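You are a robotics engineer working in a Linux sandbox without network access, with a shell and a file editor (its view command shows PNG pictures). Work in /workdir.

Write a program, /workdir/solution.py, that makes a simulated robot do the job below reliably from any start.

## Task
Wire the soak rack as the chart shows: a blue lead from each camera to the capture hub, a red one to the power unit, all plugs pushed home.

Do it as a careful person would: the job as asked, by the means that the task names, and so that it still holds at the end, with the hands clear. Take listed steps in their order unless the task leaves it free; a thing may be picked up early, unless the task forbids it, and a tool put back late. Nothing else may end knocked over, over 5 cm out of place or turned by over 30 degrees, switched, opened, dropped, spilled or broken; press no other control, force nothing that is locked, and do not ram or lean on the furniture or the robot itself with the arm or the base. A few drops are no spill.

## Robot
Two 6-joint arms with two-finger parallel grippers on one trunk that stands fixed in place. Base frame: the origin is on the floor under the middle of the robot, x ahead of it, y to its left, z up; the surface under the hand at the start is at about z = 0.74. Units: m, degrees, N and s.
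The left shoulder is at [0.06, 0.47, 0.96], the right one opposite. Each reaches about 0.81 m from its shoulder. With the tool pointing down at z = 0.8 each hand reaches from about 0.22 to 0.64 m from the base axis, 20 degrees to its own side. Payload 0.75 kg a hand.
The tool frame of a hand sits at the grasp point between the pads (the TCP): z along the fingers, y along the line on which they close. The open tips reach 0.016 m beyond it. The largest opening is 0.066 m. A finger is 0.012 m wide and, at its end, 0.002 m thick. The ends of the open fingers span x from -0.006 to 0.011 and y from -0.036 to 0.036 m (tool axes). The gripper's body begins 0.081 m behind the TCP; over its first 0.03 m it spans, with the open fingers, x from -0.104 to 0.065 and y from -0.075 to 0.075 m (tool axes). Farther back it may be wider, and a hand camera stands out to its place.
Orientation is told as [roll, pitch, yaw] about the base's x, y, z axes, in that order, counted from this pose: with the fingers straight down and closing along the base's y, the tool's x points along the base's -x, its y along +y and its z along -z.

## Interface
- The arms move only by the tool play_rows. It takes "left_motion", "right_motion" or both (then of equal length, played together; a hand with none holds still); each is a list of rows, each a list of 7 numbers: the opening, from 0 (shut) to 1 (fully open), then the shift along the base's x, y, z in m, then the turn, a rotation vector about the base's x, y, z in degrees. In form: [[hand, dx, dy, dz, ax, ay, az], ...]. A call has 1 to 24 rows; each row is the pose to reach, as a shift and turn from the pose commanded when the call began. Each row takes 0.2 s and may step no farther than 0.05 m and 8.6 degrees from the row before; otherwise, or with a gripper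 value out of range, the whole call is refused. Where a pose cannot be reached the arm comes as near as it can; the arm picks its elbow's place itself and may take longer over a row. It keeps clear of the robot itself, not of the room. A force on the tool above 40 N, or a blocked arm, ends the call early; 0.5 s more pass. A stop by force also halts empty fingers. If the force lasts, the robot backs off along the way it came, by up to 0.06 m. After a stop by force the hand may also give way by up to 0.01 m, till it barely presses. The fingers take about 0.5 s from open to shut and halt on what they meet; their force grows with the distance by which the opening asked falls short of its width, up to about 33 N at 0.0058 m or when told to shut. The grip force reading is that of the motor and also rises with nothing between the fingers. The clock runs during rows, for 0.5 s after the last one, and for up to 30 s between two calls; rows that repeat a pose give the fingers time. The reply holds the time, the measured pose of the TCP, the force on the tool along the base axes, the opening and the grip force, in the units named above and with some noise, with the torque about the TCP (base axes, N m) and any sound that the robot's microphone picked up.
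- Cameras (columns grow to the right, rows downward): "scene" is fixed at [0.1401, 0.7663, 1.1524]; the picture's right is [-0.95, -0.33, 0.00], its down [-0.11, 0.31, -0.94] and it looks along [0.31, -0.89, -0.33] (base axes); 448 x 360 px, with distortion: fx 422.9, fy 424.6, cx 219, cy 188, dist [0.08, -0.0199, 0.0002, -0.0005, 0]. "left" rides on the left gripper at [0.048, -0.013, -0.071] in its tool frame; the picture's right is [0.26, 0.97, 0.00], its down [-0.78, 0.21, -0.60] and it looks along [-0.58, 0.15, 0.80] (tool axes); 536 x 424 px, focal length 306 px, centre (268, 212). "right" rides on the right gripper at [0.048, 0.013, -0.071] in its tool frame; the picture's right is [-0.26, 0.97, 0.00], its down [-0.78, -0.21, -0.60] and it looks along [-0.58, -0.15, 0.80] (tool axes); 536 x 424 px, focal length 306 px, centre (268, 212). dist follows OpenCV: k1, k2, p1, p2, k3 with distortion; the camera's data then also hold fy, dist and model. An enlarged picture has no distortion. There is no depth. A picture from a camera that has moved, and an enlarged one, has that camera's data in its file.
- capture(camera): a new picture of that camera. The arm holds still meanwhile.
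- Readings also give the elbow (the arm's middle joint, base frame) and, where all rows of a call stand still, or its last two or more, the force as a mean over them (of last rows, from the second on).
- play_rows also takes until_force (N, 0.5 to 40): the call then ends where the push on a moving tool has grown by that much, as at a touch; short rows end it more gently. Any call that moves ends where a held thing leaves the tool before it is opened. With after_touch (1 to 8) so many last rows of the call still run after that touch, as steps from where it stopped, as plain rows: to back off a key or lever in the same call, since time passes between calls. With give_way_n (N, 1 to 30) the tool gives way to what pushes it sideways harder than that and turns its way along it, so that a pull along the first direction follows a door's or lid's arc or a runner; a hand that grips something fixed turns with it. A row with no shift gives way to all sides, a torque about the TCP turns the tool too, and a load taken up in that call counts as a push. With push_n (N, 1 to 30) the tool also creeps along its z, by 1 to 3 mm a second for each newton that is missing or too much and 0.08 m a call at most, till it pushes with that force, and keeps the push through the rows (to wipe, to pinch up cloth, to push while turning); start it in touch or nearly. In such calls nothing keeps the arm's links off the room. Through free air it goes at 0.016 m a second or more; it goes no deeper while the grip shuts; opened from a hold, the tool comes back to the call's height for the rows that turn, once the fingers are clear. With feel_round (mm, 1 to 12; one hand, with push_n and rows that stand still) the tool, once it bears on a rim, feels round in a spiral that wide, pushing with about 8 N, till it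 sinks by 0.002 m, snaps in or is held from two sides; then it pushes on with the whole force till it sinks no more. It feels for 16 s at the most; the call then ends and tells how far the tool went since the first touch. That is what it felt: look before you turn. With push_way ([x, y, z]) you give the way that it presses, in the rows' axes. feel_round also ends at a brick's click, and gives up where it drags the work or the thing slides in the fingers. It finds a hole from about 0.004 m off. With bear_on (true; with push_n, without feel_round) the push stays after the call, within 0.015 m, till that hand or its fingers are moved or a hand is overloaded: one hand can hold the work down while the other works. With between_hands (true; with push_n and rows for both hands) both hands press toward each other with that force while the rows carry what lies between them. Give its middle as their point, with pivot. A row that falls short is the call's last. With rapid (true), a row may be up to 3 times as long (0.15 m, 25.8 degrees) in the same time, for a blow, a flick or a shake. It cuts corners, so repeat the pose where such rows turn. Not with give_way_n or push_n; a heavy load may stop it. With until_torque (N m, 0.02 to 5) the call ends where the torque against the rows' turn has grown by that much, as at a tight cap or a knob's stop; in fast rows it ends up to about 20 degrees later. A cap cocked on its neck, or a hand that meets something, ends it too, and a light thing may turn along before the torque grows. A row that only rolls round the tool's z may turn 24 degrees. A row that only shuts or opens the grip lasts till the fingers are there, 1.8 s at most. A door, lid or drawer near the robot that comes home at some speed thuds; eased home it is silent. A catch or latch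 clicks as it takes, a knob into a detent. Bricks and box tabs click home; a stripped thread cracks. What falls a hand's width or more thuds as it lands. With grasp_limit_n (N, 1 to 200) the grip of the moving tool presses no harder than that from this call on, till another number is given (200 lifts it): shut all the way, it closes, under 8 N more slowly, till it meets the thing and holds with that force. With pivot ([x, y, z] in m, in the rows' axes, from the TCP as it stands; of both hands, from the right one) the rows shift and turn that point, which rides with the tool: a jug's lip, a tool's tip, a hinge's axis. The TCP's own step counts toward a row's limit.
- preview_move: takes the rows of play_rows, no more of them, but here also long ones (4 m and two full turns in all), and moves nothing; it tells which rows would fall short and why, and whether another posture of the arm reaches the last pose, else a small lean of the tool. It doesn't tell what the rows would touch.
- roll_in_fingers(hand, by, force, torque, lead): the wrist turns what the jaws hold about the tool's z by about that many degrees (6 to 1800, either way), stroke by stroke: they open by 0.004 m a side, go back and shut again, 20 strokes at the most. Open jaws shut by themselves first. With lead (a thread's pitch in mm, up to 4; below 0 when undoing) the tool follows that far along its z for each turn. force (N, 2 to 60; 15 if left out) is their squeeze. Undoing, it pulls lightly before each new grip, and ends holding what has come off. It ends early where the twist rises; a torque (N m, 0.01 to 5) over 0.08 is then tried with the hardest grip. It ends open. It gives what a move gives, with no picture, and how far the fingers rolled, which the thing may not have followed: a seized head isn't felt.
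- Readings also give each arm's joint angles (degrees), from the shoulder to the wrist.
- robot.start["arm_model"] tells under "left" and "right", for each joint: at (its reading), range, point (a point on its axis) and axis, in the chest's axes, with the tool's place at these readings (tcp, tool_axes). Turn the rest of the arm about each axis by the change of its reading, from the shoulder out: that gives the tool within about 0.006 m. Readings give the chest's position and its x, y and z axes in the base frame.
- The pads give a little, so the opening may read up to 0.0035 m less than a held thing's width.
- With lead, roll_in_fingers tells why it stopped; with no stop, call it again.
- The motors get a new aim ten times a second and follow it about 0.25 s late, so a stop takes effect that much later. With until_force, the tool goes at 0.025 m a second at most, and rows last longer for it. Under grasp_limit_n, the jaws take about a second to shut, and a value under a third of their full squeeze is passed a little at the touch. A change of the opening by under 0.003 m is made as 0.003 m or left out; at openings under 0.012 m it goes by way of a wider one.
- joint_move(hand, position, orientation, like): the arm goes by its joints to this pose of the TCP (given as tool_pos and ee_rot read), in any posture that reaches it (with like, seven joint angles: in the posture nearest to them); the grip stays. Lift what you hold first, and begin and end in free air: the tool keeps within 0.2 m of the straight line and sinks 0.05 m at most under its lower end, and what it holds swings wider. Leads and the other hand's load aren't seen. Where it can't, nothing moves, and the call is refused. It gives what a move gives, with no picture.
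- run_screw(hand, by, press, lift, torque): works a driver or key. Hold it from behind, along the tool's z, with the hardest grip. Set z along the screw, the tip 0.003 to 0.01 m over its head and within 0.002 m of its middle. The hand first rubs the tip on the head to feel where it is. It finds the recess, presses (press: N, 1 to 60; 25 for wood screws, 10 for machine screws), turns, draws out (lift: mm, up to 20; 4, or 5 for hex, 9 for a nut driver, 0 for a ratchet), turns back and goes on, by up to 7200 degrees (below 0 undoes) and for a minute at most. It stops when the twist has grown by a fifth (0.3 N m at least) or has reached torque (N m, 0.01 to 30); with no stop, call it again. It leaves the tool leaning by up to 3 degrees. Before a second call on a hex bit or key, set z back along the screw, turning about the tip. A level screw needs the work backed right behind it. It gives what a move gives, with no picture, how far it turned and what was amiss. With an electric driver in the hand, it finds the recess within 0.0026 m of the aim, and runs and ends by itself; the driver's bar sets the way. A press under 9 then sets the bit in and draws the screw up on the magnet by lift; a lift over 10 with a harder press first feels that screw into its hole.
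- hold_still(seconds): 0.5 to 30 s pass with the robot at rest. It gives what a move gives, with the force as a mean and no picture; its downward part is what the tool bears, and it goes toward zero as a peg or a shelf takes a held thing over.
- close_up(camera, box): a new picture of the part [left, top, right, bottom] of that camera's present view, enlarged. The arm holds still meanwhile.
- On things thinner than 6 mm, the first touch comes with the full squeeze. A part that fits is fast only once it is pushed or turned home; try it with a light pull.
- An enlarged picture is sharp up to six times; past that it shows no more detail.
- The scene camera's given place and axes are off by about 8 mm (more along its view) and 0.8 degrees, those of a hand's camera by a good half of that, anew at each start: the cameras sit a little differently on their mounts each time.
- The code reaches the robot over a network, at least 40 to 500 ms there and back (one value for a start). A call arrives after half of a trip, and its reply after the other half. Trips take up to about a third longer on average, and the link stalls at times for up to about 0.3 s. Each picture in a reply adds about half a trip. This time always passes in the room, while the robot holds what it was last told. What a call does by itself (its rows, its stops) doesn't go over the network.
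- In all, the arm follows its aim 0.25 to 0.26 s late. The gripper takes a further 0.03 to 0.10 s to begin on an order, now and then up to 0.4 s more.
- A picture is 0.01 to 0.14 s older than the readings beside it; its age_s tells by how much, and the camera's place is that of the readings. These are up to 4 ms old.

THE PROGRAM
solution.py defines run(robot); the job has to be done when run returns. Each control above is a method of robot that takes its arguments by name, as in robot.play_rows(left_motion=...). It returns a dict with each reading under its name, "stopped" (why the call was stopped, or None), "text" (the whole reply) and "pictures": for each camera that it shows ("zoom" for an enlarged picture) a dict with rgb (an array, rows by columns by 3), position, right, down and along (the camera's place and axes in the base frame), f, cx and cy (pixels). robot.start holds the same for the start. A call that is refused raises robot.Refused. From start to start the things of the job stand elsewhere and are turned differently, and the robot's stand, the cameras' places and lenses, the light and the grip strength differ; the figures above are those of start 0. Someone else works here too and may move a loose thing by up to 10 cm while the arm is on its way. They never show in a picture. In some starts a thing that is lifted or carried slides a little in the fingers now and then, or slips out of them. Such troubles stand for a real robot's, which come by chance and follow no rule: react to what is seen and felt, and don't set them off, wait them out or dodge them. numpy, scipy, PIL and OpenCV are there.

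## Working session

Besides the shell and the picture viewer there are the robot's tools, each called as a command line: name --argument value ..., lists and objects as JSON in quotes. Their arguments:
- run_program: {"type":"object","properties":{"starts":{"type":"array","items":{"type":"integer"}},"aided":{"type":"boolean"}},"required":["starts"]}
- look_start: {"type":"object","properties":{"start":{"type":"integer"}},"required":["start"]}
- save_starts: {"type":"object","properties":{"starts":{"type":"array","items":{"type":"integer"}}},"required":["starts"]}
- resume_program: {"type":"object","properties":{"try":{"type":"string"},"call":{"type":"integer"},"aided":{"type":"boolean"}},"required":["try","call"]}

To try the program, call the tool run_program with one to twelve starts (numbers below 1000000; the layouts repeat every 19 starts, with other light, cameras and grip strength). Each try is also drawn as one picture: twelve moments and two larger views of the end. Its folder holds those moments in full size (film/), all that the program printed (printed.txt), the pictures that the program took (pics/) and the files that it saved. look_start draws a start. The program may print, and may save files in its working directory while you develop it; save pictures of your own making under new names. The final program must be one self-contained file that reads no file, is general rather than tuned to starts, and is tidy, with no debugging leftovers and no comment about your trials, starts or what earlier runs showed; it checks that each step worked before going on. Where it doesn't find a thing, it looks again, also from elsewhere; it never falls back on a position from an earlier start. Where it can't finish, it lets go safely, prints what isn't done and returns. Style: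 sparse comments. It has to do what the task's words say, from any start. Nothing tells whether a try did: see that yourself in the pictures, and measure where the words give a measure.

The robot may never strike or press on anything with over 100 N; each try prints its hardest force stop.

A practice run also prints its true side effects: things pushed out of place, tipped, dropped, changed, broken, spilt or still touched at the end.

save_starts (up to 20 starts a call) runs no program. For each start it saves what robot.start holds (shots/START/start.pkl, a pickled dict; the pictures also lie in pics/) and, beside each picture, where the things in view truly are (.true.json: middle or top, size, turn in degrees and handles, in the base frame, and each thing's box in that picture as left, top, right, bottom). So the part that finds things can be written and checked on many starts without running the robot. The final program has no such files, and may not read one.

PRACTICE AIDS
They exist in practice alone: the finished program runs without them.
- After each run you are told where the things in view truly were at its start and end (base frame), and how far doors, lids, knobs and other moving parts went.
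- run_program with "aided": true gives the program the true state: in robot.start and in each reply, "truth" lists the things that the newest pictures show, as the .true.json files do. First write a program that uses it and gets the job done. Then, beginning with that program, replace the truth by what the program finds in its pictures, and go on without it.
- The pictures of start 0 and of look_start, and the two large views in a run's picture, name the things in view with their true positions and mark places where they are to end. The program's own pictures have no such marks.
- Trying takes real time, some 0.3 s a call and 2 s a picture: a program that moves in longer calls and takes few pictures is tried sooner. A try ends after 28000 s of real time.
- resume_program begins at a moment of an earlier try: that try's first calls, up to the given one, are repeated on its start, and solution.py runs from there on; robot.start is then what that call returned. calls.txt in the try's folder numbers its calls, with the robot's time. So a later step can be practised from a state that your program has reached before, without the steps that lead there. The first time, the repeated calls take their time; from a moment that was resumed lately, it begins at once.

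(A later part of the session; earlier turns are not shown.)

```bash
cd /workdir/runs; for r in 051_*; do echo "--- $r  unseen $(grep -c 'unseen behind' $r/log.txt) relays $(grep -c '  relay' $r/log.txt)"; grep "crossing\|uncover\|FAILED\|  moved\|STOP" $r/log.txt | cut -c1-150; done; grep -B14 -A6 "FAILED" 051_start296/log.txt 051_start278/log.txt -h | cut -c1-250
```

```text
--- 051_start278  unseen 0 relays 2
  crossing red plug for camera C (np.int64(84), np.int64(94)) 1.26
  crossing red plug for camera C (np.int64(16), np.int64(99)) 0.23
      STOP stopped in row 1 (left hand): the force on the tool passed its limit at 40 N (the readings are from after the stop); the commanded pose is 
  FAILED Failed('the left arm stopped in row 1 (left hand): the force on the tool passed its limit at 40 N (the readings are from after the stop); the
  crossing red plug for camera D (np.int64(100), np.int64(97)) 2.5
== uncover red plug for camera D [-168.  -319.6    5.5   -0.1    0.7  -10.8] [-150. -251.    6.    0.   -0.    0.] t 1394.7 pic 153
  crossing red plug for camera D (np.int64(27), np.int64(18)) 1.12
      STOP stopped in row 5 (right hand): the force on the tool passed its limit at 40 N (the readings are from after the stop); the commanded pose is
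--- 051_start280  unseen 0 relays 0
  FAILED Failed('the labels on the rack were not made out') 
--- 051_start281  unseen 0 relays 2
  crossing red plug for camera B (np.int64(18), np.int64(91)) 0.24
  crossing blue plug for camera B (np.int64(18), np.int64(75)) 0.37
  crossing blue plug for camera A (np.int64(18), np.int64(79)) 0.29
      STOP stopped in row 5 (left hand): the force on the tool passed its limit at 40 N (the readings are from after the stop); the commanded pose is 
  moved red plug for power unit port 4 [-167.4 -263.8    5.1   -0.5   -0.1   -1. ] [-169.9 -283.3    5.4   -0.4    0.1   -8. ] 1.0
  moved red plug for camera C [-167.9 -217.2    5.1    0.2    0.1   -1.4] [-158.9 -221.7    5.9   -0.1    0.1  120.1] 1.0
--- 051_start282  unseen 0 relays 2
  moved red plug [  -4.5 -373.3    5.1   -0.3    1.3  -36.2] [ -43.6 -350.6    5.9    0.1   -0.2  155.5] 0.66
  moved red plug [ -43.6 -350.6    5.9    0.1   -0.2  155.5] [  -5.  -372.4    5.7    0.1    0.4  -35.9] 1.0
      STOP stopped in row 4 (right hand): the force on the tool passed its limit at 40 N (the readings are from after the stop); the commanded pose is
--- 051_start283  unseen 0 relays 1
  crossing blue plug for camera B (np.int64(64), np.int64(48)) 2.73
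== uncover blue plug for camera B [-166.7  219.9    4.5    2.2    0.6   17. ] [-170.   148.3    5.     0.    -0.     0. ] t 896.1 pic 112
  crossing blue plug for camera B (np.int64(60), np.int64(69)) 5.9
== uncover blue plug for camera B [-166.9  147.9    4.6    1.     0.4   -9. ] [-170.    85.4    5.     0.    -0.     0. ] t 978.7 pic 123
  moved blue plug for hub port 3 [-162.7  370.1    4.1    2.7   -0.1  -30.9] [-151.5  385.     4.5   -1.     0.3   70.6] 1.0
      STOP stopped in row 4 (right hand): the force on the tool passed its limit at 40 N (the readings are from after the stop); the commanded pose is
--- 051_start285  unseen 0 relays 2
  moved red plug [-170. -273.    6.    0.   -0.    0.] [-153.9 -259.2    5.6   -0.2   -0.1   18.5] 1.0
  moved red plug [-170. -283.    6.    0.   -0.    0.] [-152.9 -270.7    5.     0.3    0.2   18.7] 1.0
      STOP stopped in row 5 (left hand): the force on the tool passed its limit at 40 N (the readings are from after the stop); the commanded pose is 
  moved red plug for camera D [ -92.2 -327.1    5.3   -0.2    0.7    3.5] [-104.7 -294.6    5.8    0.     0.1  -72. ] 1.0
--- 051_start288  unseen 0 relays 1
  moved red plug [-76.2 -92.4   5.2  -0.3   0.1   1.2] [-92.5 -94.6   5.2   0.1  -0.2   1.8] 1.0
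  moved blue plug [-170.   93.    5.    0.   -0.    0.] [-156.8   79.7    4.6    2.3    0.3  -30.3] 1.0
  crossing blue plug for camera C (np.int64(39), np.int64(71)) 0.29
  crossing blue plug for camera C (np.int64(43), np.int64(108)) 3.3
== uncover blue plug for camera C [-169.4  137.6    4.5    0.8    0.7   -6.5] [-170.    17.6    5.     0.    -0.     0. ] t 670.3 pic 84
  crossing red plug for camera B (np.int64(21), np.int64(35)) 2.57
== uncover red plug for camera B [-170.7  -94.2    5.2   -0.3    1.2  -27.9] [-170.   -20.3    6.     0.    -0.     0. ] t 825.8 pic 102
  moved red plug for power unit port 2 [-160.9 -381.5    5.1    0.2   -0.4   32.2] [-152.5 -402.6    5.2    0.4   -0.1  -73. ] 1.0
--- 051_start290  unseen 0 relays 4
  crossing red plug for camera A (np.int64(20), np.int64(93)) 0.14
      STOP stopped in row 5 (left hand): the force on the tool passed its limit at 40 N (the readings are from after the stop); the commanded pose is 
--- 051_start292  unseen 0 relays 1
  crossing blue plug for camera B (np.int64(27), np.int64(100)) 0.32
  crossing blue plug for camera A (np.int64(107), np.int64(109)) 2.13
== uncover blue plug for camera A [-169.9  309.9    4.5    1.4    0.6   10.8] [-150.   218.5    5.     0.    -0.     0. ] t 1233.9 pic 144
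  crossing blue plug for camera A (np.int64(24), np.int64(20)) 0.22
      STOP stopped in row 5 (left hand): the force on the tool passed its limit at 40 N (the readings are from after the stop); the commanded pose is 
  moved red plug for camera D [-164.1 -358.7    5.4    0.7    0.2   -2. ] [-153.9 -373.3    5.1   -0.2    0.6  -16.7] 1.0
--- 051_start294  unseen 0 relays 1
  moved blue plug [-170.   27.    5.    0.   -0.    0.] [-155.9   38.2    4.1   -5.2    0.5    9.2] 0.95
  crossing red plug for camera A (np.int64(66), np.int64(79)) 6.97
== uncover red plug for camera A [-166.7  -38.3    5.2   -0.3    1.1   -6.7] [-150.    41.4    6.     0.    -0.     0. ] t 691.2 pic 77
  crossing red plug for camera A (np.int64(62), np.int64(54)) 8.4
== uncover red plug for camera A [-149.5   39.9    5.5    0.2    0.8   11.7] [-170.    91.9    6.     0.    -0.     0. ] t 798.5 pic 88
  moved red plug for power unit port 1 [-167.9  -85.4    5.8    0.     0.1   -8.4] [-148.9   -3.4    5.6    0.4    0.4    9.9] 1.0
  crossing red plug for camera C (np.int64(18), np.int64(99)) 0.52
--- 051_start295  unseen 0 relays 1
  moved blue plug [-157.9  245.4    4.6    2.     0.5   28.4] [-171.3  243.3    4.6   -0.1    0.3    6.2] 1.0
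  moved red plug [-170. -353.    6.    0.   -0.    0.] [-156.9 -330.6    5.6   -0.1    0.4   31.8] 1.0
  crossing blue plug for camera B (np.int64(70), np.int64(62)) 0.22
  crossing blue plug for camera B (np.int64(31), np.int64(71)) 0.48
  moved red plug for camera C [-165.1 -211.4    5.2   -0.     0.2  -21.2] [-159.2 -182.7    5.5    0.2    0.3   52.4] 1.0
  moved red plug for power unit port 2 [-156.8 -330.7    5.     0.     0.    32. ] [-147.3 -354.7    5.2    0.2    0.2  -64.7] 1.0
--- 051_start296  unseen 0 relays 2
  moved red plug [-170.  -17.    6.    0.   -0.    0.] [-156.3  -30.     5.6   -0.1    0.4   -9.5] 1.0
  crossing red plug for camera A (np.int64(73), np.int64(52)) 7.22
== uncover red plug for camera A [-163.7  -32.4    5.6    0.     0.5   -9.8] [-170.    47.3    6.     0.    -0.     0. ] t 653.4 pic 77
  crossing red plug for camera A (np.int64(5), np.int64(17)) 1.72
== uncover red plug for camera A [-167.9   49.9    5.9   -0.1   -0.1    5.5] [-150.    97.1    6.     0.    -0.     0. ] t 753.0 pic 88
      STOP stopped in row 3 (left hand): the force on the tool passed its limit at 40 N (the readings are from after the stop); the commanded pose is 
  FAILED Failed('the left arm stopped in row 3 (left hand): the force on the tool passed its limit at 40 N (the readings are from after the stop); the
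  moved red plug for camera A [-186.   60.    6.    0.   -0.    0.] [-189.5   86.3    5.6    0.     0.5   52.6] 1.0
  crossing blue plug for camera B (np.int64(78), np.int64(53)) 0.45
      STOP stopped in row 4 (right hand): the force on the tool passed its limit at 40 N (the readings are from after the stop); the commanded pose is
  moved blue plug for camera B [-157.   216.6    4.6   -0.1    0.8   21.3] [-113.5  145.4    4.7    2.6    0.3    2.2] 0.87
      STOP stopped in row 4 (right hand): the force on the tool passed its limit at 40 N (the readings are from after the stop); the commanded pose is
  moved red plug for power unit port 2 [-164.4 -370.5    5.3   -0.5   -0.3   30.8] [-157.3 -393.2    5.2    0.3    0.1  -73.5] 1.0
    push 10 [10.41  1.94 -0.07] [-0.46  0.18  0.08] [-28.8, -14.6, 4.7] True
    slack [ 9.69  0.73 -0.33]
  home [ 0.4 -0.1 -0.   0.7  0.2  0. ] 0.99
== blue plug for hub port 4 [-168.7   73.7    3.7    7.    -0.2   -3.7] t 743.9 pic 86
  crossing red plug for camera A (np.int64(5), np.int64(17)) 1.72
== uncover red plug for camera A [-167.9   49.9    5.9   -0.1   -0.1    5.5] [-150.    97.1    6.     0.    -0.     0. ] t 753.0 pic 88
  close [-167.9   50.2    5.6   -0.5   -1.3    5.6] 0.97 True
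  room -3.7 -1.0 0
  hold left -20 0 0 True
  grip -41 16 -1.0
  hover [ 0.1 -0.2  0.9  0.8  1.8  0. ] 0.97
  at [-0.22  0.75 -0.63 -0.    0.12 -0.15] 0
       ['heard: thud']
      STOP stopped in row 3 (left hand): the force on the tool passed its limit at 40 N (the readings are from after the stop); the commanded pose is now the measured one [-211.7   44.3   20.  -179.7   20.3 -174.2] [-0.8, -2.0, 3.0]
  FAILED Failed('the left arm stopped in row 3 (left hand): the force on the tool passed its limit at 40 N (the readings are from after the stop); the commanded pose is now the measured one') 
      anchor left [-0.17  2.09 -0.08  0.02  0.07 -0.13] None
  close [-172.9   81.8    4.     0.     0.7   45.7] 0.99 True
  room 4.9 1.0 0
  plan ('left', np.float64(-21.336354262531444))
  grip -13 23 4.9
  hover [-0.5 -0.3  1.   0.   0.9  0.1] 1.0
--
    push 3 [ 3.43  1.05 -0.54] [-0.15 -0.29  0.02] [-14.9, -11.4, 4.2] False
    push 6.5 [ 5.69  1.34 -0.91] [-0.55 -0.12  0.38] [-10.0, -2.2, 4.6] False
       ['heard: snap']
    push 10 [10.99  1.13 -1.18] [-0.68  0.17 -0.16] [-29.9, -17.2, 1.6] True
    slack [10.22  0.79 -0.23]
  home [ 0.9 -0.   0.2  0.3 -0.1 -0.2] 1.0
== blue plug for hub port 1 [-163.3  276.9    4.7   -0.3   -0.4  -19.8] t 1214.8 pic 130
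  close [-162.7  276.2    4.1    0.3    0.4  -21. ] 0.99 True
  room 17.0 22.7 0
  plan ('left', np.float64(-14.635952296968423))
  grip -14 30 17.0
  hover [-0.3 -0.1  1.2 -0.3  1.   0.1] 1.0
  at [ 1.78 -1.64  0.18 -0.31 -0.37 -0.25] 0.0
      STOP stopped in row 1 (left hand): the force on the tool passed its limit at 40 N (the readings are from after the stop); the commanded pose is now the measured one [-176.8  283.5   18.2  179.7   14.4  159.3] [3.1, -0.1, 0.3]
  FAILED Failed('the left arm stopped in row 1 (left hand): the force on the tool passed its limit at 40 N (the readings are from after the stop); the commanded pose is now the measured one') 
      anchor left [-0.12  1.02  0.16 -0.22 -0.23  0.08] None
== blue plug for hub port 1 [-160.3  277.3    5.     0.    -0.   -20.6] t 1243.6 pic 133
  close [-161.2  276.     4.4    0.5   -0.2  -22. ] 0.99 True
  room 17.5 22.3 1
  plan False
  relay left -10 0 0 True [-126.  285.    5.    0.   -0.    0.]
```

```bash
cd /workdir; ls; wc -l src/*.py; cat clean.sh mk.sh
```

```text
clean.sh
dev
lay.py
mk.sh
mont.py
pics
runs
shots
solution.py
solution_039.py
src
src_016
src_019
src_028
src_031
src_037
src_038
src_039
src_047
src_050
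src_051
start0
v
  126 src/p1_geometry.py
  187 src/p2_bench.py
  154 src/p3_model.py
  347 src/p4_plugs.py
  219 src/p5_arm.py
  351 src/p6_plan.py
  556 src/p7_job.py
 1940 total
#!/bin/sh
cd /workdir; cat src/p*.py | grep -v '#D$' > solution.py; python3 -c "import ast;ast.parse(open('solution.py').read())"
#!/bin/sh
cd /workdir; cat src/p*.py "$@" > solution.py; python3 -c "import ast;ast.parse(open('solution.py').read())"
```

```bash
cd /workdir; cat src/p7_job.py
```

```text
# The job

SEARCH_PLACES = ((0.38, 0.15, 0.93), (0.43, 0.20, 0.89), (0.40, 0.12, 0.89), (0.43, 0.28, 0.90),
                 (0.32, 0.22, 0.93), (0.42, 0.08, 0.93), (0.30, 0.10, 0.93))
CALIBRATION_POSES = (((-0.13, 0.12, 0.13), -15, -35, 0), ((-0.10, 0.15, 0.10), -20, 0, 20),
                     ((-0.11, 0.20, 0.12), -10, -10, -25), ((-0.10, 0.22, 0.10), -5, 35, 0))
SURVEY_PLACES = ((-0.09, 0.36), (-0.20, 0.42), (-0.22, 0.30), (-0.22, 0.17), (-0.22, 0.04), (-0.09, 0.13))
CARRY_Z, HIGH_Z = 0.065, 0.14
TAUT = 0.28
# Aims at a socket, in mm outward and up: a pushing hand drifts toward the robot's middle.
AIMS = ((0.7, 0.3), (0.7, 0.3), (1.8, 0.3), (0.7, 1.5), (-0.5, 0.3), (0.7, -0.9), (2.0, 1.5), (-1.6, 0.3))
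# Steps of a push in N, each with the share of the joints' friction that is added to it.
PUSHES = ((3, 1), (6.5, 1), (10, 0.7), (14, 0.4), (17, 0.2), (20, 0), (23, 0))


class Job:
    def __init__(self, robot):
        self.arms = [Arm(robot, side) for side in ("left", "right")]
        self.busy = self.arms[0]
        self.plugs = []
        self.undone = ["the wiring"]
        self.carried = None
        self.views = []
        self.mirages = []  # places where cables only look like a plug

    def park(self, arm):
        arm.grip = 1.0
        place = apply(arm.model.base(), [0.32, 0.42 * arm.sign, 0.98])
        arm.go(shifted(arm.T, z=max(0, 0.11 - arm.T[2, 3])), tool(place))

    def call_on(self, arm):
        if self.busy is not arm:
            self.park(self.busy)
        self.busy = arm

    def nearest(self, T):
        return min(self.arms, key=lambda arm: arm.model.stretch(tool(middle(T))))

    # Looking

    def calibrate(self, arm):
        self.call_on(arm)
        for x, y, z in SEARCH_PLACES:
            arm.model = Model(arm.robot.start, arm.side)
            arm.go(tool([x, y * arm.sign, z]))
            if not arm.model.find_bench(arm.robot.capture(camera=arm.side)["pictures"][arm.side], arm.q):
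                continue
            arm.look()
            for place, pitch, yaw, roll in CALIBRATION_POSES:
                goal = tool(np.multiply(place, [1, arm.sign, 1]), pitch, yaw * arm.sign, roll * arm.sign)
                if arm.model.sightings and arm.ease(goal) > 2:
                    arm.go(goal)
                    arm.look()
            if len(arm.model.sightings) >= 3:
                return
        raise Failed("the rack was not found")

    def read_wiring(self):
        """The hub's and the power unit's port for each camera."""
        columns = {}
        for (pitch, y), arm in itertools.product(((-32, 0.10), (-40, 0.16)), self.arms[::-1]):
            for yaw in (15, 3, 27):
                goal = tool([-0.13, y * arm.sign, 0.22], pitch, -yaw * arm.sign)
                if arm.ease(goal) > 2:
                    self.call_on(arm)
                    arm.go(goal)
                    for column, reading in read_chart(arm.look()).items():
                        columns[column] = max(reading, columns.get(column, reading))
                if len(columns) == 3 and min(columns.values())[0] > 0.86:
                    log('chart', columns)  #D
                    return {colour: dict(zip(columns["camera"][1], map(int, columns[colour][1])))
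                            for colour in SIZES}
        raise Failed("the chart could not be read")

    def overlook(self, arm, point, distance, yaw=0):
        """A picture of a point from as steeply above as the arm can manage."""
        pitches = (*range(6, -45, -6), 12, 18, 24)
        for turn, pitch in itertools.product((np.clip(yaw, -40, 40), -25 * arm.sign), pitches):
            goal = tool(point, pitch, turn) @ pose(None, [0, 0, -distance])
            if arm.ease(goal) > 5:
                with self.trying("way to a view"):
                    self.call_on(arm)
                    arm.grip = 1.0
                    arm.go(shifted(arm.T, z=max(0, min(0.09, goal[2, 3]) - arm.T[2, 3])), goal)
                    self.views = self.views[-30:] + [arm.look()]
                    return self.views[-1]
                break
        return None

    def survey(self, aside=0.0):
        views = []
        for arm in sorted(self.arms, key=lambda arm: arm is not self.busy):
            for x, y in SURVEY_PLACES:
                views.append(self.overlook(arm, [x + aside / 2, (y + aside) * arm.sign, 0], 0.19))
                if views[-1]: keep('survey', views[-1])  #D
        return [view for view in views if view]

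    def finds(self, views, colour):
        hulls = [plug.hull() for plug in self.plugs if plug.in_socket]
        return distinct([(T, share) for view in views for T, share in find_plugs(view, colour, hulls)
                         if share > 0.88 or all(norm(middle(T) - place) > 0.015 for place in self.mirages)])

    def find_leads(self):
        views = []
        for aside in (0.0, 0.04, -0.04, 0.02, -0.02):
            views += self.survey(aside)
            found = {colour: self.finds(views, colour) for colour in SIZES}
            log('found', {c: np.array([f[1] for f in found[c]]) for c in found})  #D
            if any(len(finds) > 8 and finds[8][1] > 0.85 for finds in found.values()):
                views = []  # a plug has been moved between two pictures
            elif all(len(finds) >= 8 and finds[7][1] > 0.7 for finds in found.values()):
                break
        if min(map(len, found.values())) < 8:
            raise Failed("not all the plugs were found")
        return {colour: pair_up([Plug(colour, T) for T, _ in finds[:8]])
                for colour, finds in found.items()}

    def track(self, views, reach=0.02):
        """Follows the loose plugs as far as reach in the views; returns the poses found for them."""
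        found = {}
        for colour in SIZES:
            loose = [plug for plug in self.plugs if plug.colour == colour and not plug.in_socket]
            finds = self.finds(views, colour)
            if not loose or not finds:
                continue
            ways = np.array([[norm(middle(T) - middle(plug.T)) for T, _ in finds] for plug in loose])
            allowed = ways < np.where(ways.min(0) < 0.008, 0.008, reach)
            costs = np.sqrt(ways + 0.002) + [0.6 * (1 - share) for _, share in finds]
            if len({frozenset((loose[i], loose[i].mate)) for i, j in zip(*linear_sum_assignment(np.where(allowed, costs, 0.9))) if allowed[i, j] and ways[i, j] > 0.02}) > 1: log('  AMBIG', colour, 'pic', len(OUT))  #D
            for i, j in zip(*linear_sum_assignment(np.where(allowed, costs, 0.9))):
                if allowed[i, j]:
                    found[loose[i]], share = finds[j]
                    if ways[i, j] > 0.015: log('  moved', loose[i].name, fmt(loose[i].T), fmt(finds[j][0]), round(finds[j][1], 2))  #D
                    if share > 0.85 or ways[i, j] > 0.015:
                        loose[i].T = found[loose[i]]
        return found

    def look_closely(self, arm, plug):
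        """Finds a loose plug near where it was; returns a close view of it, if it is there."""
        lookers = sorted(self.arms, key=lambda other: other is not arm)
        yaw = np.clip(heading(plug.T), -40, 40) * (1, -1, 0)[plug.misses % 3]
        if not any(self.overlook(looker, middle(plug.T), 0.10, yaw) for looker in lookers):
            return None
        keep('over', self.views[-1])  #D
        seen = self.track(self.views[-1:]).get(plug)
        close = self.busy.zoom(middle(plug.T), 2.5)
        guesses = [plug.T] if seen is None or seen is plug.T else [seen, plug.T]
        T, share = max((refit(close, plug.colour, T) for T in (*guesses, turned_round(guesses[0]))),
                       key=lambda fit: fit[1])
        others = [other for other in self.plugs if other is not plug]
        leaning, fit = seek_leaning(close, plug.colour, others) if share < 0.7 else (T, share)
        if share < 0.7: log('  leaning', fmt(leaning), round(fit, 2), round(share, 2))  #D
        fit *= norm(middle(leaning) - middle(plug.T)) < 0.03
        if fit > 0.75:
            T, share = leaning, fit
        keep('close', close, colour=plug.colour, T=T); log('  close', fmt(T), round(share, 2), seen is not None)  #D
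        taken = any(norm(middle(other.T) - middle(T)) < min(0.009, norm(middle(plug.T) - middle(T)))
                    for other in others)
        if share > (0.7 if seen is None and not plug.in_socket else 0.55) and not taken:
            plug.T, plug.misses = T, 0
            return close
        plug.misses += 1
        if share < 0.45 and fit < 0.55 or plug.misses % 3 == 0:
            self.mirages.append(middle(plug.T))
        if plug.in_socket:
            plug.T = lying(plug.colour, -0.035, plug.T[1, 3], 0)
        return None

    def inspect(self, arm, plug):
        """Finds a loose plug afresh, wherever it has got to; returns a close view of it."""
        close = self.look_closely(arm, plug)
        for aside in (0.0, 0.04):
            views = [] if close else self.survey(aside)
            for _ in range(4):
                if not close and plug in self.track(views, 0.4):
                    close = self.look_closely(arm, plug)
        if not close:
            self.mirages = []
            raise Failed("it was not found")
        return close

    def is_home(self, arm, plug):
        """Looks whether a plug sits straight and right home in its socket."""
        view = arm.zoom(middle(plug.socket), 2.5)
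        guesses = [plug.socket @ pose(euler(0, 0, yaw), [-out, 0, 0]) for out, yaw in
                   ((0, 0), (0.001, 6), (0.001, -6), (0.002, 12), (0.002, -12), (0.004, 0), (0.008, 0))]
        T, share = best_fit(view, plug.colour, guesses, [0.004, 0.001, 0.0003, 0.03, 0.01, 0.05], view.fingers)
        keep('home', view, colour=plug.colour, T=T); log('  home', fmt(inverse(plug.socket) @ T), round(share, 2))  #D
        if share > 0.45:
            plug.T = T
        gap, askew = (0.001, 4) if plug.presses else (0.0003, 2.5)
        return share > 0.45 and T[0, 3] > -gap and abs(heading(T)) < askew

    # Handling

    def check_grip(self, arm, plug, by_neck=False):
        width = SIZES[plug.colour][0]
        least, most = (0.001, 0.0087) if by_neck else (width - 0.0028, width + 0.0002)
        if not least <= arm.reading("opening") <= most:
            raise Failed(f"the fingers closed to {1000 * arm.reading('opening'):.0f} mm")

    def grasp(self, plug, hold, along, opening, room):
        """Closes the fingers on a plug; returns the tool's pose there and the plug's pose in it."""
        arm = hold.arm
        log('  grip', round(along * 1e3), round(opening * 1e3), round(room * 1e3, 1))  #D
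        self.call_on(arm)
        grasp = hold.pose(plug.T, along)
        arm.grip = opening / FULL_OPENING
        height = max((0.08, 0.06, 0.04), key=lambda z: arm.ease(shifted(grasp, z=z)) > 0)
        arm.go(shifted(grasp, z=height), shifted(grasp, z=0.028))
        arm.look()
        view = arm.zoom(middle(plug.T))
        T, share = refit(view, plug.colour, plug.T)
        keep('hover', view, colour=plug.colour, T=T); log('  hover', fmt(inverse(plug.T) @ T), round(share, 2))  #D
        if share < 0.5 and (in_sight(view, plug) or not hold.by_neck):
            raise Failed("it is no longer where it was")
        T = plug.T = plug.T if share < 0.5 else T
        if abs(plug.roll) > ON_EDGE + 10 and not hold.by_neck:
            raise Failed("it stands on its edge")
        grasp = hold.pose(T, along)
        if room < 0 and not hold.by_neck:  # a fingertip has to stay above a cable
            grasp = shifted(grasp, z=np.clip(0.006 - apply(grasp, FINGERTIP)[2], 0, 0.0025))
        arm.go(shifted(grasp, z=0.014), pace=0.008)
        arm.settle(shifted(grasp, z=0.014), 0.0015, 2)
        arm.go(grasp, pace=0.005)
        arm.settle(grasp, 0.001, 2)
        log('  at', mm(twist(grasp, arm.T)), hold.roll(T))  #D
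        if arm.T[2, 3] > grasp[2, 3] + 0.0035:
            raise Failed("the fingers came down on something")
        held = hold.held(plug)
        held[:3, 3] = (inverse(arm.T) @ T)[:3, 3] * [1, 0, 1]
        self.carried = plug, held
        arm.set_opening(0)
        arm.slacken()
        log('  closed', arm.reading('opening'))  #D
        self.check_grip(arm, plug, hold.by_neck)
        return grasp, held

    def pick(self, plug, hold, close):
        """Takes a plug and draws it back from under any cable; returns its pose in the hand."""
        arm = hold.arm
        along, opening, room = choose_grip(close, plug, hold.by_neck)
        plug.fumbles += 1
        grasp, held = self.grasp(plug, hold, along, opening, room)
        clear = shifted(grasp, z=0 if plug.in_socket else 0.007)
        for draw in (0.03, 0.015, 0) if room < 0.008 or plug.T[0, 3] > -0.05 else (0,):
            back = moved(clear, -draw * plug.T[:3, 0] * [1, 1, 0])
            path = [clear, back, shifted(back, z=0.021)]
            if min(map(arm.ease, path[1:])) > 0:
                break
        arm.go(*path, pace=0.012)
        if room < 0.003 and not hold.by_neck and any(other.seated for other in self.plugs):
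            held = self.measure(arm, plug, held, 0.65)  # a finished cable may be caught with it
        plug.fumbles = 0
        if hold.by_neck: keep('neck', arm.look(), colour=plug.colour, T=arm.T @ held)  #D
        return held

    def carry(self, arm, plug, held, goal, height):
        """Crosses to a pose as high up as is asked and as the cable allows, to keep it off the others."""
        path = []
        for T in between(arm.T, goal, np.linspace(0, 1, 5)):
            rear = apply(T @ held, [-BODY, 0, 0])
            level = height
            if plug.mate.seated:
                chord = norm((rear - apply(plug.mate.socket, [-BODY, 0, 0]))[:2])
                level = min(height, max(CARRY_Z, SOCKET_Z + np.sqrt(max(0, TAUT ** 2 - chord ** 2))))
            rises = np.linspace(max(0, level - rear[2]), 0, 5)
            path.append(shifted(T, z=next((z for z in rises if arm.ease(shifted(T, z=z)) > 0), 0)))
        arm.go(*path, goal, pace=0.02)

    def measure(self, arm, plug, held, enough=0.55):
        """Finds how a plug sits in the fingers."""
        self.check_grip(arm, plug)
        hand = arm.look().tool
        view = arm.zoom(middle(hand @ held))
        guesses = [varied(hand @ held, x, z, 0, pitch) for x, z, pitch in
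                   itertools.product((0, -0.005, 0.005), (0, -0.003, 0.003), (0, 12, -12, 24, -24))]
        T, share = best_fit(view, plug.colour, guesses, [0.003, 0.001, 0.003, 0.02, 0.15, 0.015],
                            view.fingers[:1])
        keep('held', view, colour=plug.colour, T=T); log('  held', fmt(inverse(hand @ held) @ T), round(share, 2), 'labels', arm.view.labels, 'play', np.degrees(arm.model.play), 'tip in plug', apply(inverse(T) @ hand, FINGERTIP) * 1e3)  #D
        if share < enough:
            raise Failed("it could not be made out in the fingers")
        self.carried = plug, inverse(hand) @ T
        return self.carried[1]

    def line_up(self, arm, plug, held):
        """Brings a plug in front of its socket; returns its pose in the hand and the tool's seat."""
        seat = best_seat(arm, plug, held)[1]
        for _ in range(4):
            arm.go(shifted(seat, x=-METAL - 0.022), pace=0.012)
            arm.lean([1, 0, 0])
            arm.go(shifted(seat, x=-METAL - 0.016), pace=0.004, steady=True)
            held = self.measure(arm, plug, held)
            ease, seat = best_seat(arm, plug, held)
            if ease < 1 or apply(seat, FINGERTIP)[0] > -0.007:
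                raise Failed("it sits badly in the fingers")
            error = twist(seat, arm.T)
            log('  lined', mm(error), round(ease))  #D
            if norm(error[1:3]) < 0.004 and norm(error[3:]) < 0.06:
                break
        return held, seat

    def insert(self, arm, plug, held):
        above = shifted(best_seat(arm, plug, held)[1], z=CARRY_Z - SOCKET_Z)
        self.carry(arm, plug, held, shifted(above, x=-0.05), HIGH_Z if plug.mate.seated else 0.085)
        arm.go(shifted(above, x=-0.036), pace=0.02)
        for outward, up in AIMS:
            self.check_grip(arm, plug)
            held, seat = self.line_up(arm, plug, held)
            mouth = shifted(seat, -METAL, arm.sign * outward / 1000, up / 1000)
            for depth in (-0.011, -0.007, -0.004, -0.0015, 0.001, 0.003):
                arm.go(shifted(mouth, x=depth), pace=0.003, steady=True)
                log('    step', (apply(arm.T @ held, [METAL, 0, 0]) - apply(mouth @ held, [METAL, 0, 0])) * 1e3, arm.reading('ft_force'))  #D
            if self.push_home(arm, held, mouth):
                return
        raise Failed("it did not go into its socket")

    def push_home(self, arm, held, mouth, pushes=PUSHES):
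        def tip():
            return apply(arm.T @ held, [METAL, 0, 0]) - apply(mouth @ held, [METAL, 0, 0])

        def push(force, lean):
            """The harder the push, the less is spent on friction, which counts toward the force limit."""
            goal = moved(mouth, tip() + [0.0025, 0, 0])
            arm.way = way * lean
            arm.press(goal, force, apply(goal @ held, [METAL, 0, 0]))
            log('    push', force, tip() * 1e3, mm(twist(goal, arm.T))[3:], arm.reading('ft_force'), arm.snapped)  #D
            return norm(arm.reading("ft_force"))

        arm.snapped, way = False, arm.way
        with contextlib.suppress(Failed):  # at the robot's force limit the plug is home or on the rim
            for force, lean in pushes:
                felt = push(force, lean)
                if arm.snapped or felt > 36 or force >= 10 and tip()[0] < 0.004 or tip()[0] > METAL + 0.004:
                    break
            if arm.snapped and felt < 26:  # the catch takes a little before the end
                push(10, 0.4)
        depth = tip()[0]
        arm.trim = np.zeros(6)
        arm.slacken()
        log('    slack', tip() * 1e3)  #D
        return depth > METAL - (0.003 if arm.snapped else 0.0005)

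    def press_in(self, plug, hold, close):
        """Pushes a plug right home that a tug on its cable has left askew."""
        _, held = self.grasp(plug, hold, *choose_grip(close, plug, False))
        hold.arm.lean([1, 0, 0])
        caught = plug.T[0, 3] > -0.0015
        self.push_home(hold.arm, held, shifted(plug.socket @ inverse(held), x=-METAL),
                       PUSHES[:4] if caught else PUSHES)

    def let_go(self, arm, plug):
        arm.set_opening(max(arm.reading("opening"), SIZES[plug.colour][0]) + 0.008)
        self.carried = None
        start = arm.T
        way = max(-start[:3, 2], np.array([0, 0, 1]), key=lambda way: arm.ease(moved(start, 0.06 * way)) > 0)
        arm.go(moved(start, 0.025 * way), pace=0.008)
        arm.grip = 0.7
        arm.go(moved(start, 0.06 * way), pace=0.015)

    def put_down(self, arm, plug, held, T, height=CARRY_Z):
        goal = resting_pose(arm, plug, held, T)
        if goal is None:
            raise Failed("it cannot be laid there")
        self.carry(arm, plug, held, shifted(goal, z=0.015), height)
        arm.go(goal, pace=0.005)
        arm.settle(goal, 0.0015, 2)
        plug.T = T
        self.let_go(arm, plug)

    def advance(self, plug):
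        """Plugs a plug in, or else lays it where it can be taken better."""
        hold = plan_direct(self.arms, plug, plug.T)
        close = self.inspect(hold.arm if hold else self.nearest(plug.T), plug)
        cramped = not plug.in_socket and needs_neck(close, plug)
        hold = not cramped and plan_direct(self.arms, plug, plug.T)
        log('  plan', hold and (hold.arm.side, hold.pitch))  #D
        if hold and (plug.in_socket or not hold.fouls(plug.T, self.plugs)):
            plug.presses += plug.in_socket
            if plug.in_socket and plug.presses % 2:
                self.press_in(plug, hold, close)
            else:
                self.insert(hold.arm, plug, self.pick(plug, hold, close))
            self.let_go(hold.arm, plug)
            plug.T = plug.socket
            hold.arm.look()
            plug.seated = self.is_home(hold.arm, plug)
            if not plug.seated:
                raise Failed("it is not right home")
            return
        hold, T = plan_relay(self.arms, plug, self.plugs, clutter_map(self.views, plug), cramped)
        self.overlook(hold.arm, middle(T), 0.15)
        hold, T = plan_relay(self.arms, plug, self.plugs, clutter_map(self.views, plug), cramped)
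        log('  relay', hold.arm.side, *hold[1:], fmt(T))  #D
        self.put_down(hold.arm, plug, self.pick(plug, hold, close), T, HIGH_Z if plug.mate.seated else CARRY_Z)

    def shift(self, plug, T):
        """Moves a loose plug to another pose on the table."""
        arms = sorted(self.arms, key=lambda arm: arm is not self.busy)
        hold = plan_shift(arms, plug, T)
        close = self.inspect(hold.arm if hold else self.nearest(plug.T), plug)
        if norm(middle(plug.T) - middle(T)) > 0.012 or abs(heading(plug.T)) > 20:
            hold = plan_shift(arms, plug, T, needs_neck(close, plug))
            if not hold:
                raise Failed("it lies out of reach")
            log('  hold', hold.arm.side, *hold[1:])  #D
            self.put_down(hold.arm, plug, self.pick(plug, hold, close), T, 0.035)

    def uncover(self, plug):
        """Takes any loose cable off a plug's own cable, which would lift it and drag its plug along."""
        near = [other for other in self.plugs if other not in (plug, plug.mate, *plug.cleared)
                and not other.in_socket and norm(middle(other.T) - middle(plug.T)) < 0.1]
        behind = apply(plug.T, [-0.1, 0, 0]) * [1, 1, 0]
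        if plug.in_socket or not near or not self.overlook(self.nearest(plug.T), behind, 0.12):
            if near and not plug.in_socket: log('  unseen behind')  #D
            return
        self.track(self.views[-1:])
        view = self.busy.zoom(apply(plug.T, [-0.09, 0, 0]), 2)
        keep('wide', self.views[-1]); keep('behind', view, me=self.plugs.index(plug), plugs=[(q.colour, q.T) for q in self.plugs])  #D
        for other in near:
            if lies_on(view, other, plug):
                plug.cleared.append(other)
                log('== uncover', other.name, fmt(other.T), fmt(place_across(other, plug, self.plugs)), 't', self.busy.reply['time'], 'pic', len(OUT))  #D
                with self.trying(other.name):
                    self.shift(other, place_across(other, plug, self.plugs))
                if self.overlook(self.nearest(plug.T), behind, 0.12): keep('wide2', self.views[-1])  #D

    def tidy(self, leads):
        """Draws the loose leads back side by side, so that no finished cable will lie on a plug."""
        done = []
        while True:
            lead, moves = plan_tidying(leads, done)
            if not lead:
                self.track(self.survey(), 0.4)
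                lead, moves = plan_tidying(leads, done)
            if not lead:
                return
            done.append(lead)
            for plug, T in moves:
                log('== tidy', plug.name, fmt(plug.T), fmt(T), 't', self.busy.reply['time'], 'pic', len(OUT))  #D
                with self.trying(plug.name):
                    self.shift(plug, T)
            view = self.overlook(self.busy, [ROW_X + 0.02, lane_of(lead), 0], 0.15)
            if view: keep('after', view)  #D
            self.track([view] if view else [])

    def lay_aside(self, arm, plug, held):
        """Lays a held plug on a free place."""
        x, _, z = middle(arm.T @ held)
        back = shifted(arm.T, x=min(0, -0.075 - x))
        arm.go(back, shifted(back, z=max(0, CARRY_Z - z)), pace=0.012)
        plug.T = arm.T @ held
        places = free_places(self.arms, plug, clutter_map(self.views + [arm.look()], plug))
        below = lying(plug.colour, *middle(plug.T)[:2], heading(plug.T))
        for T in itertools.chain(itertools.islice(places, 40), [below]):
            if resting_pose(arm, plug, held, T) is not None:
                return self.put_down(arm, plug, held, T)
        arm.go(grounded(plug, held, arm.T), pace=0.008)
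        plug.T = below
        self.let_go(arm, plug)

    def recover(self):
        """Lays down whatever is held and lifts the hand clear."""
        arm = self.busy
        for _ in range(3):
            try:
                if self.carried:
                    plug, held = self.carried
                    T = arm.T @ held
                    if T[2, 3] > 0.014 and arm.reading("opening") > 0.002:
                        self.lay_aside(arm, plug, held)
                    else:
                        plug.T = lying(plug.colour, *middle(T)[:2], heading(T))
                        self.let_go(arm, plug)
                x, _, z = arm.T[:3, 3]
                arm.go(shifted(arm.T, x=np.clip(-0.1 - x, -0.005, 0.02), z=max(0, 0.09 - z)), pace=0.015)
                return
            except Exception as trouble:
                print("While letting go:", trouble)
        self.carried = None
        with contextlib.suppress(Failed, arm.robot.Refused):
            arm.set_opening(0.03)
        if arm.T[2, 3] > CARRY_Z:
            arm.anchor(arm.rest)

    @contextlib.contextmanager
    def trying(self, task):
        """Whatever goes wrong within, the hand ends empty and clear, and the job goes on."""
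        try:
            yield
        except Exception as trouble:
            print(f"Trouble with the {task}: {trouble}")
            log('  FAILED', repr(trouble), '' if isinstance(trouble, Failed) else traceback.format_exc())  #D
            self.recover()

    def wire(self):
        """Works through the plugs in their order; one that pops out comes first again."""
        tries = dict.fromkeys(self.plugs, 6)
        while plug := next((plug for plug in tries if tries[plug] and not plug.seated), None):
            tries[plug] -= 1
            log('==', plug.name, fmt(plug.T), 't', self.busy.reply['time'], 'pic', len(OUT))  #D
            with self.trying(plug.name):
                self.uncover(plug)
                self.advance(plug)
            if any(arm.popped for arm in self.arms):
                self.review()

    def review(self):
        """Looks at every plug that has been pushed home."""
        for arm in self.arms:
            arm.popped = False
        for plug in sorted(self.plugs, key=lambda plug: plug.socket[1, 3] * self.busy.sign, reverse=True):
            arm = self.nearest(plug.socket)
            if plug.seated and self.overlook(arm, middle(plug.socket), 0.08):
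                plug.seated = self.is_home(arm, plug)

    def any_loose(self):
        views = self.survey()
        return any(share > 0.85 for colour in SIZES for _, share in self.finds(views, colour))

    def do(self):
        for arm in self.arms:
            self.park(arm)
        for arm in self.arms:
            self.calibrate(arm)
        wiring = self.read_wiring()
        leads = self.find_leads()
        both = leads["blue"] + leads["red"]
        self.plugs = [plug for lead in both for plug in lead]
        keep('mark', self.views[-1])  #D
        self.tidy(both)
        keep('mark', self.views[-1])  #D
        for colour in SIZES:
            assign(leads[colour], colour, wiring[colour])
        self.plugs = work_order(both, self.busy.model.base()[1, 3])
        for p in self.plugs: log(p.name, fmt(p.T), round(p.socket[1, 3], 3))  #D
        for _ in range(3):
            self.wire()
            self.review()
            self.undone = [plug.name for plug in self.plugs if not plug.seated]
            if not self.undone and self.any_loose():
                self.undone = ["a plug that still lies on the table"]
            if not self.undone:
                break


def run(robot):
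    job = Job(robot)
    with job.trying("job"):
        job.do()
    if job.undone: job.survey()  #D
    dump()  #D
    for arm in job.arms:
        with contextlib.suppress(Failed, robot.Refused):
            job.park(arm)
    print("Not done: " + ", ".join(job.undone) if job.undone else "All the plugs are home.")
```

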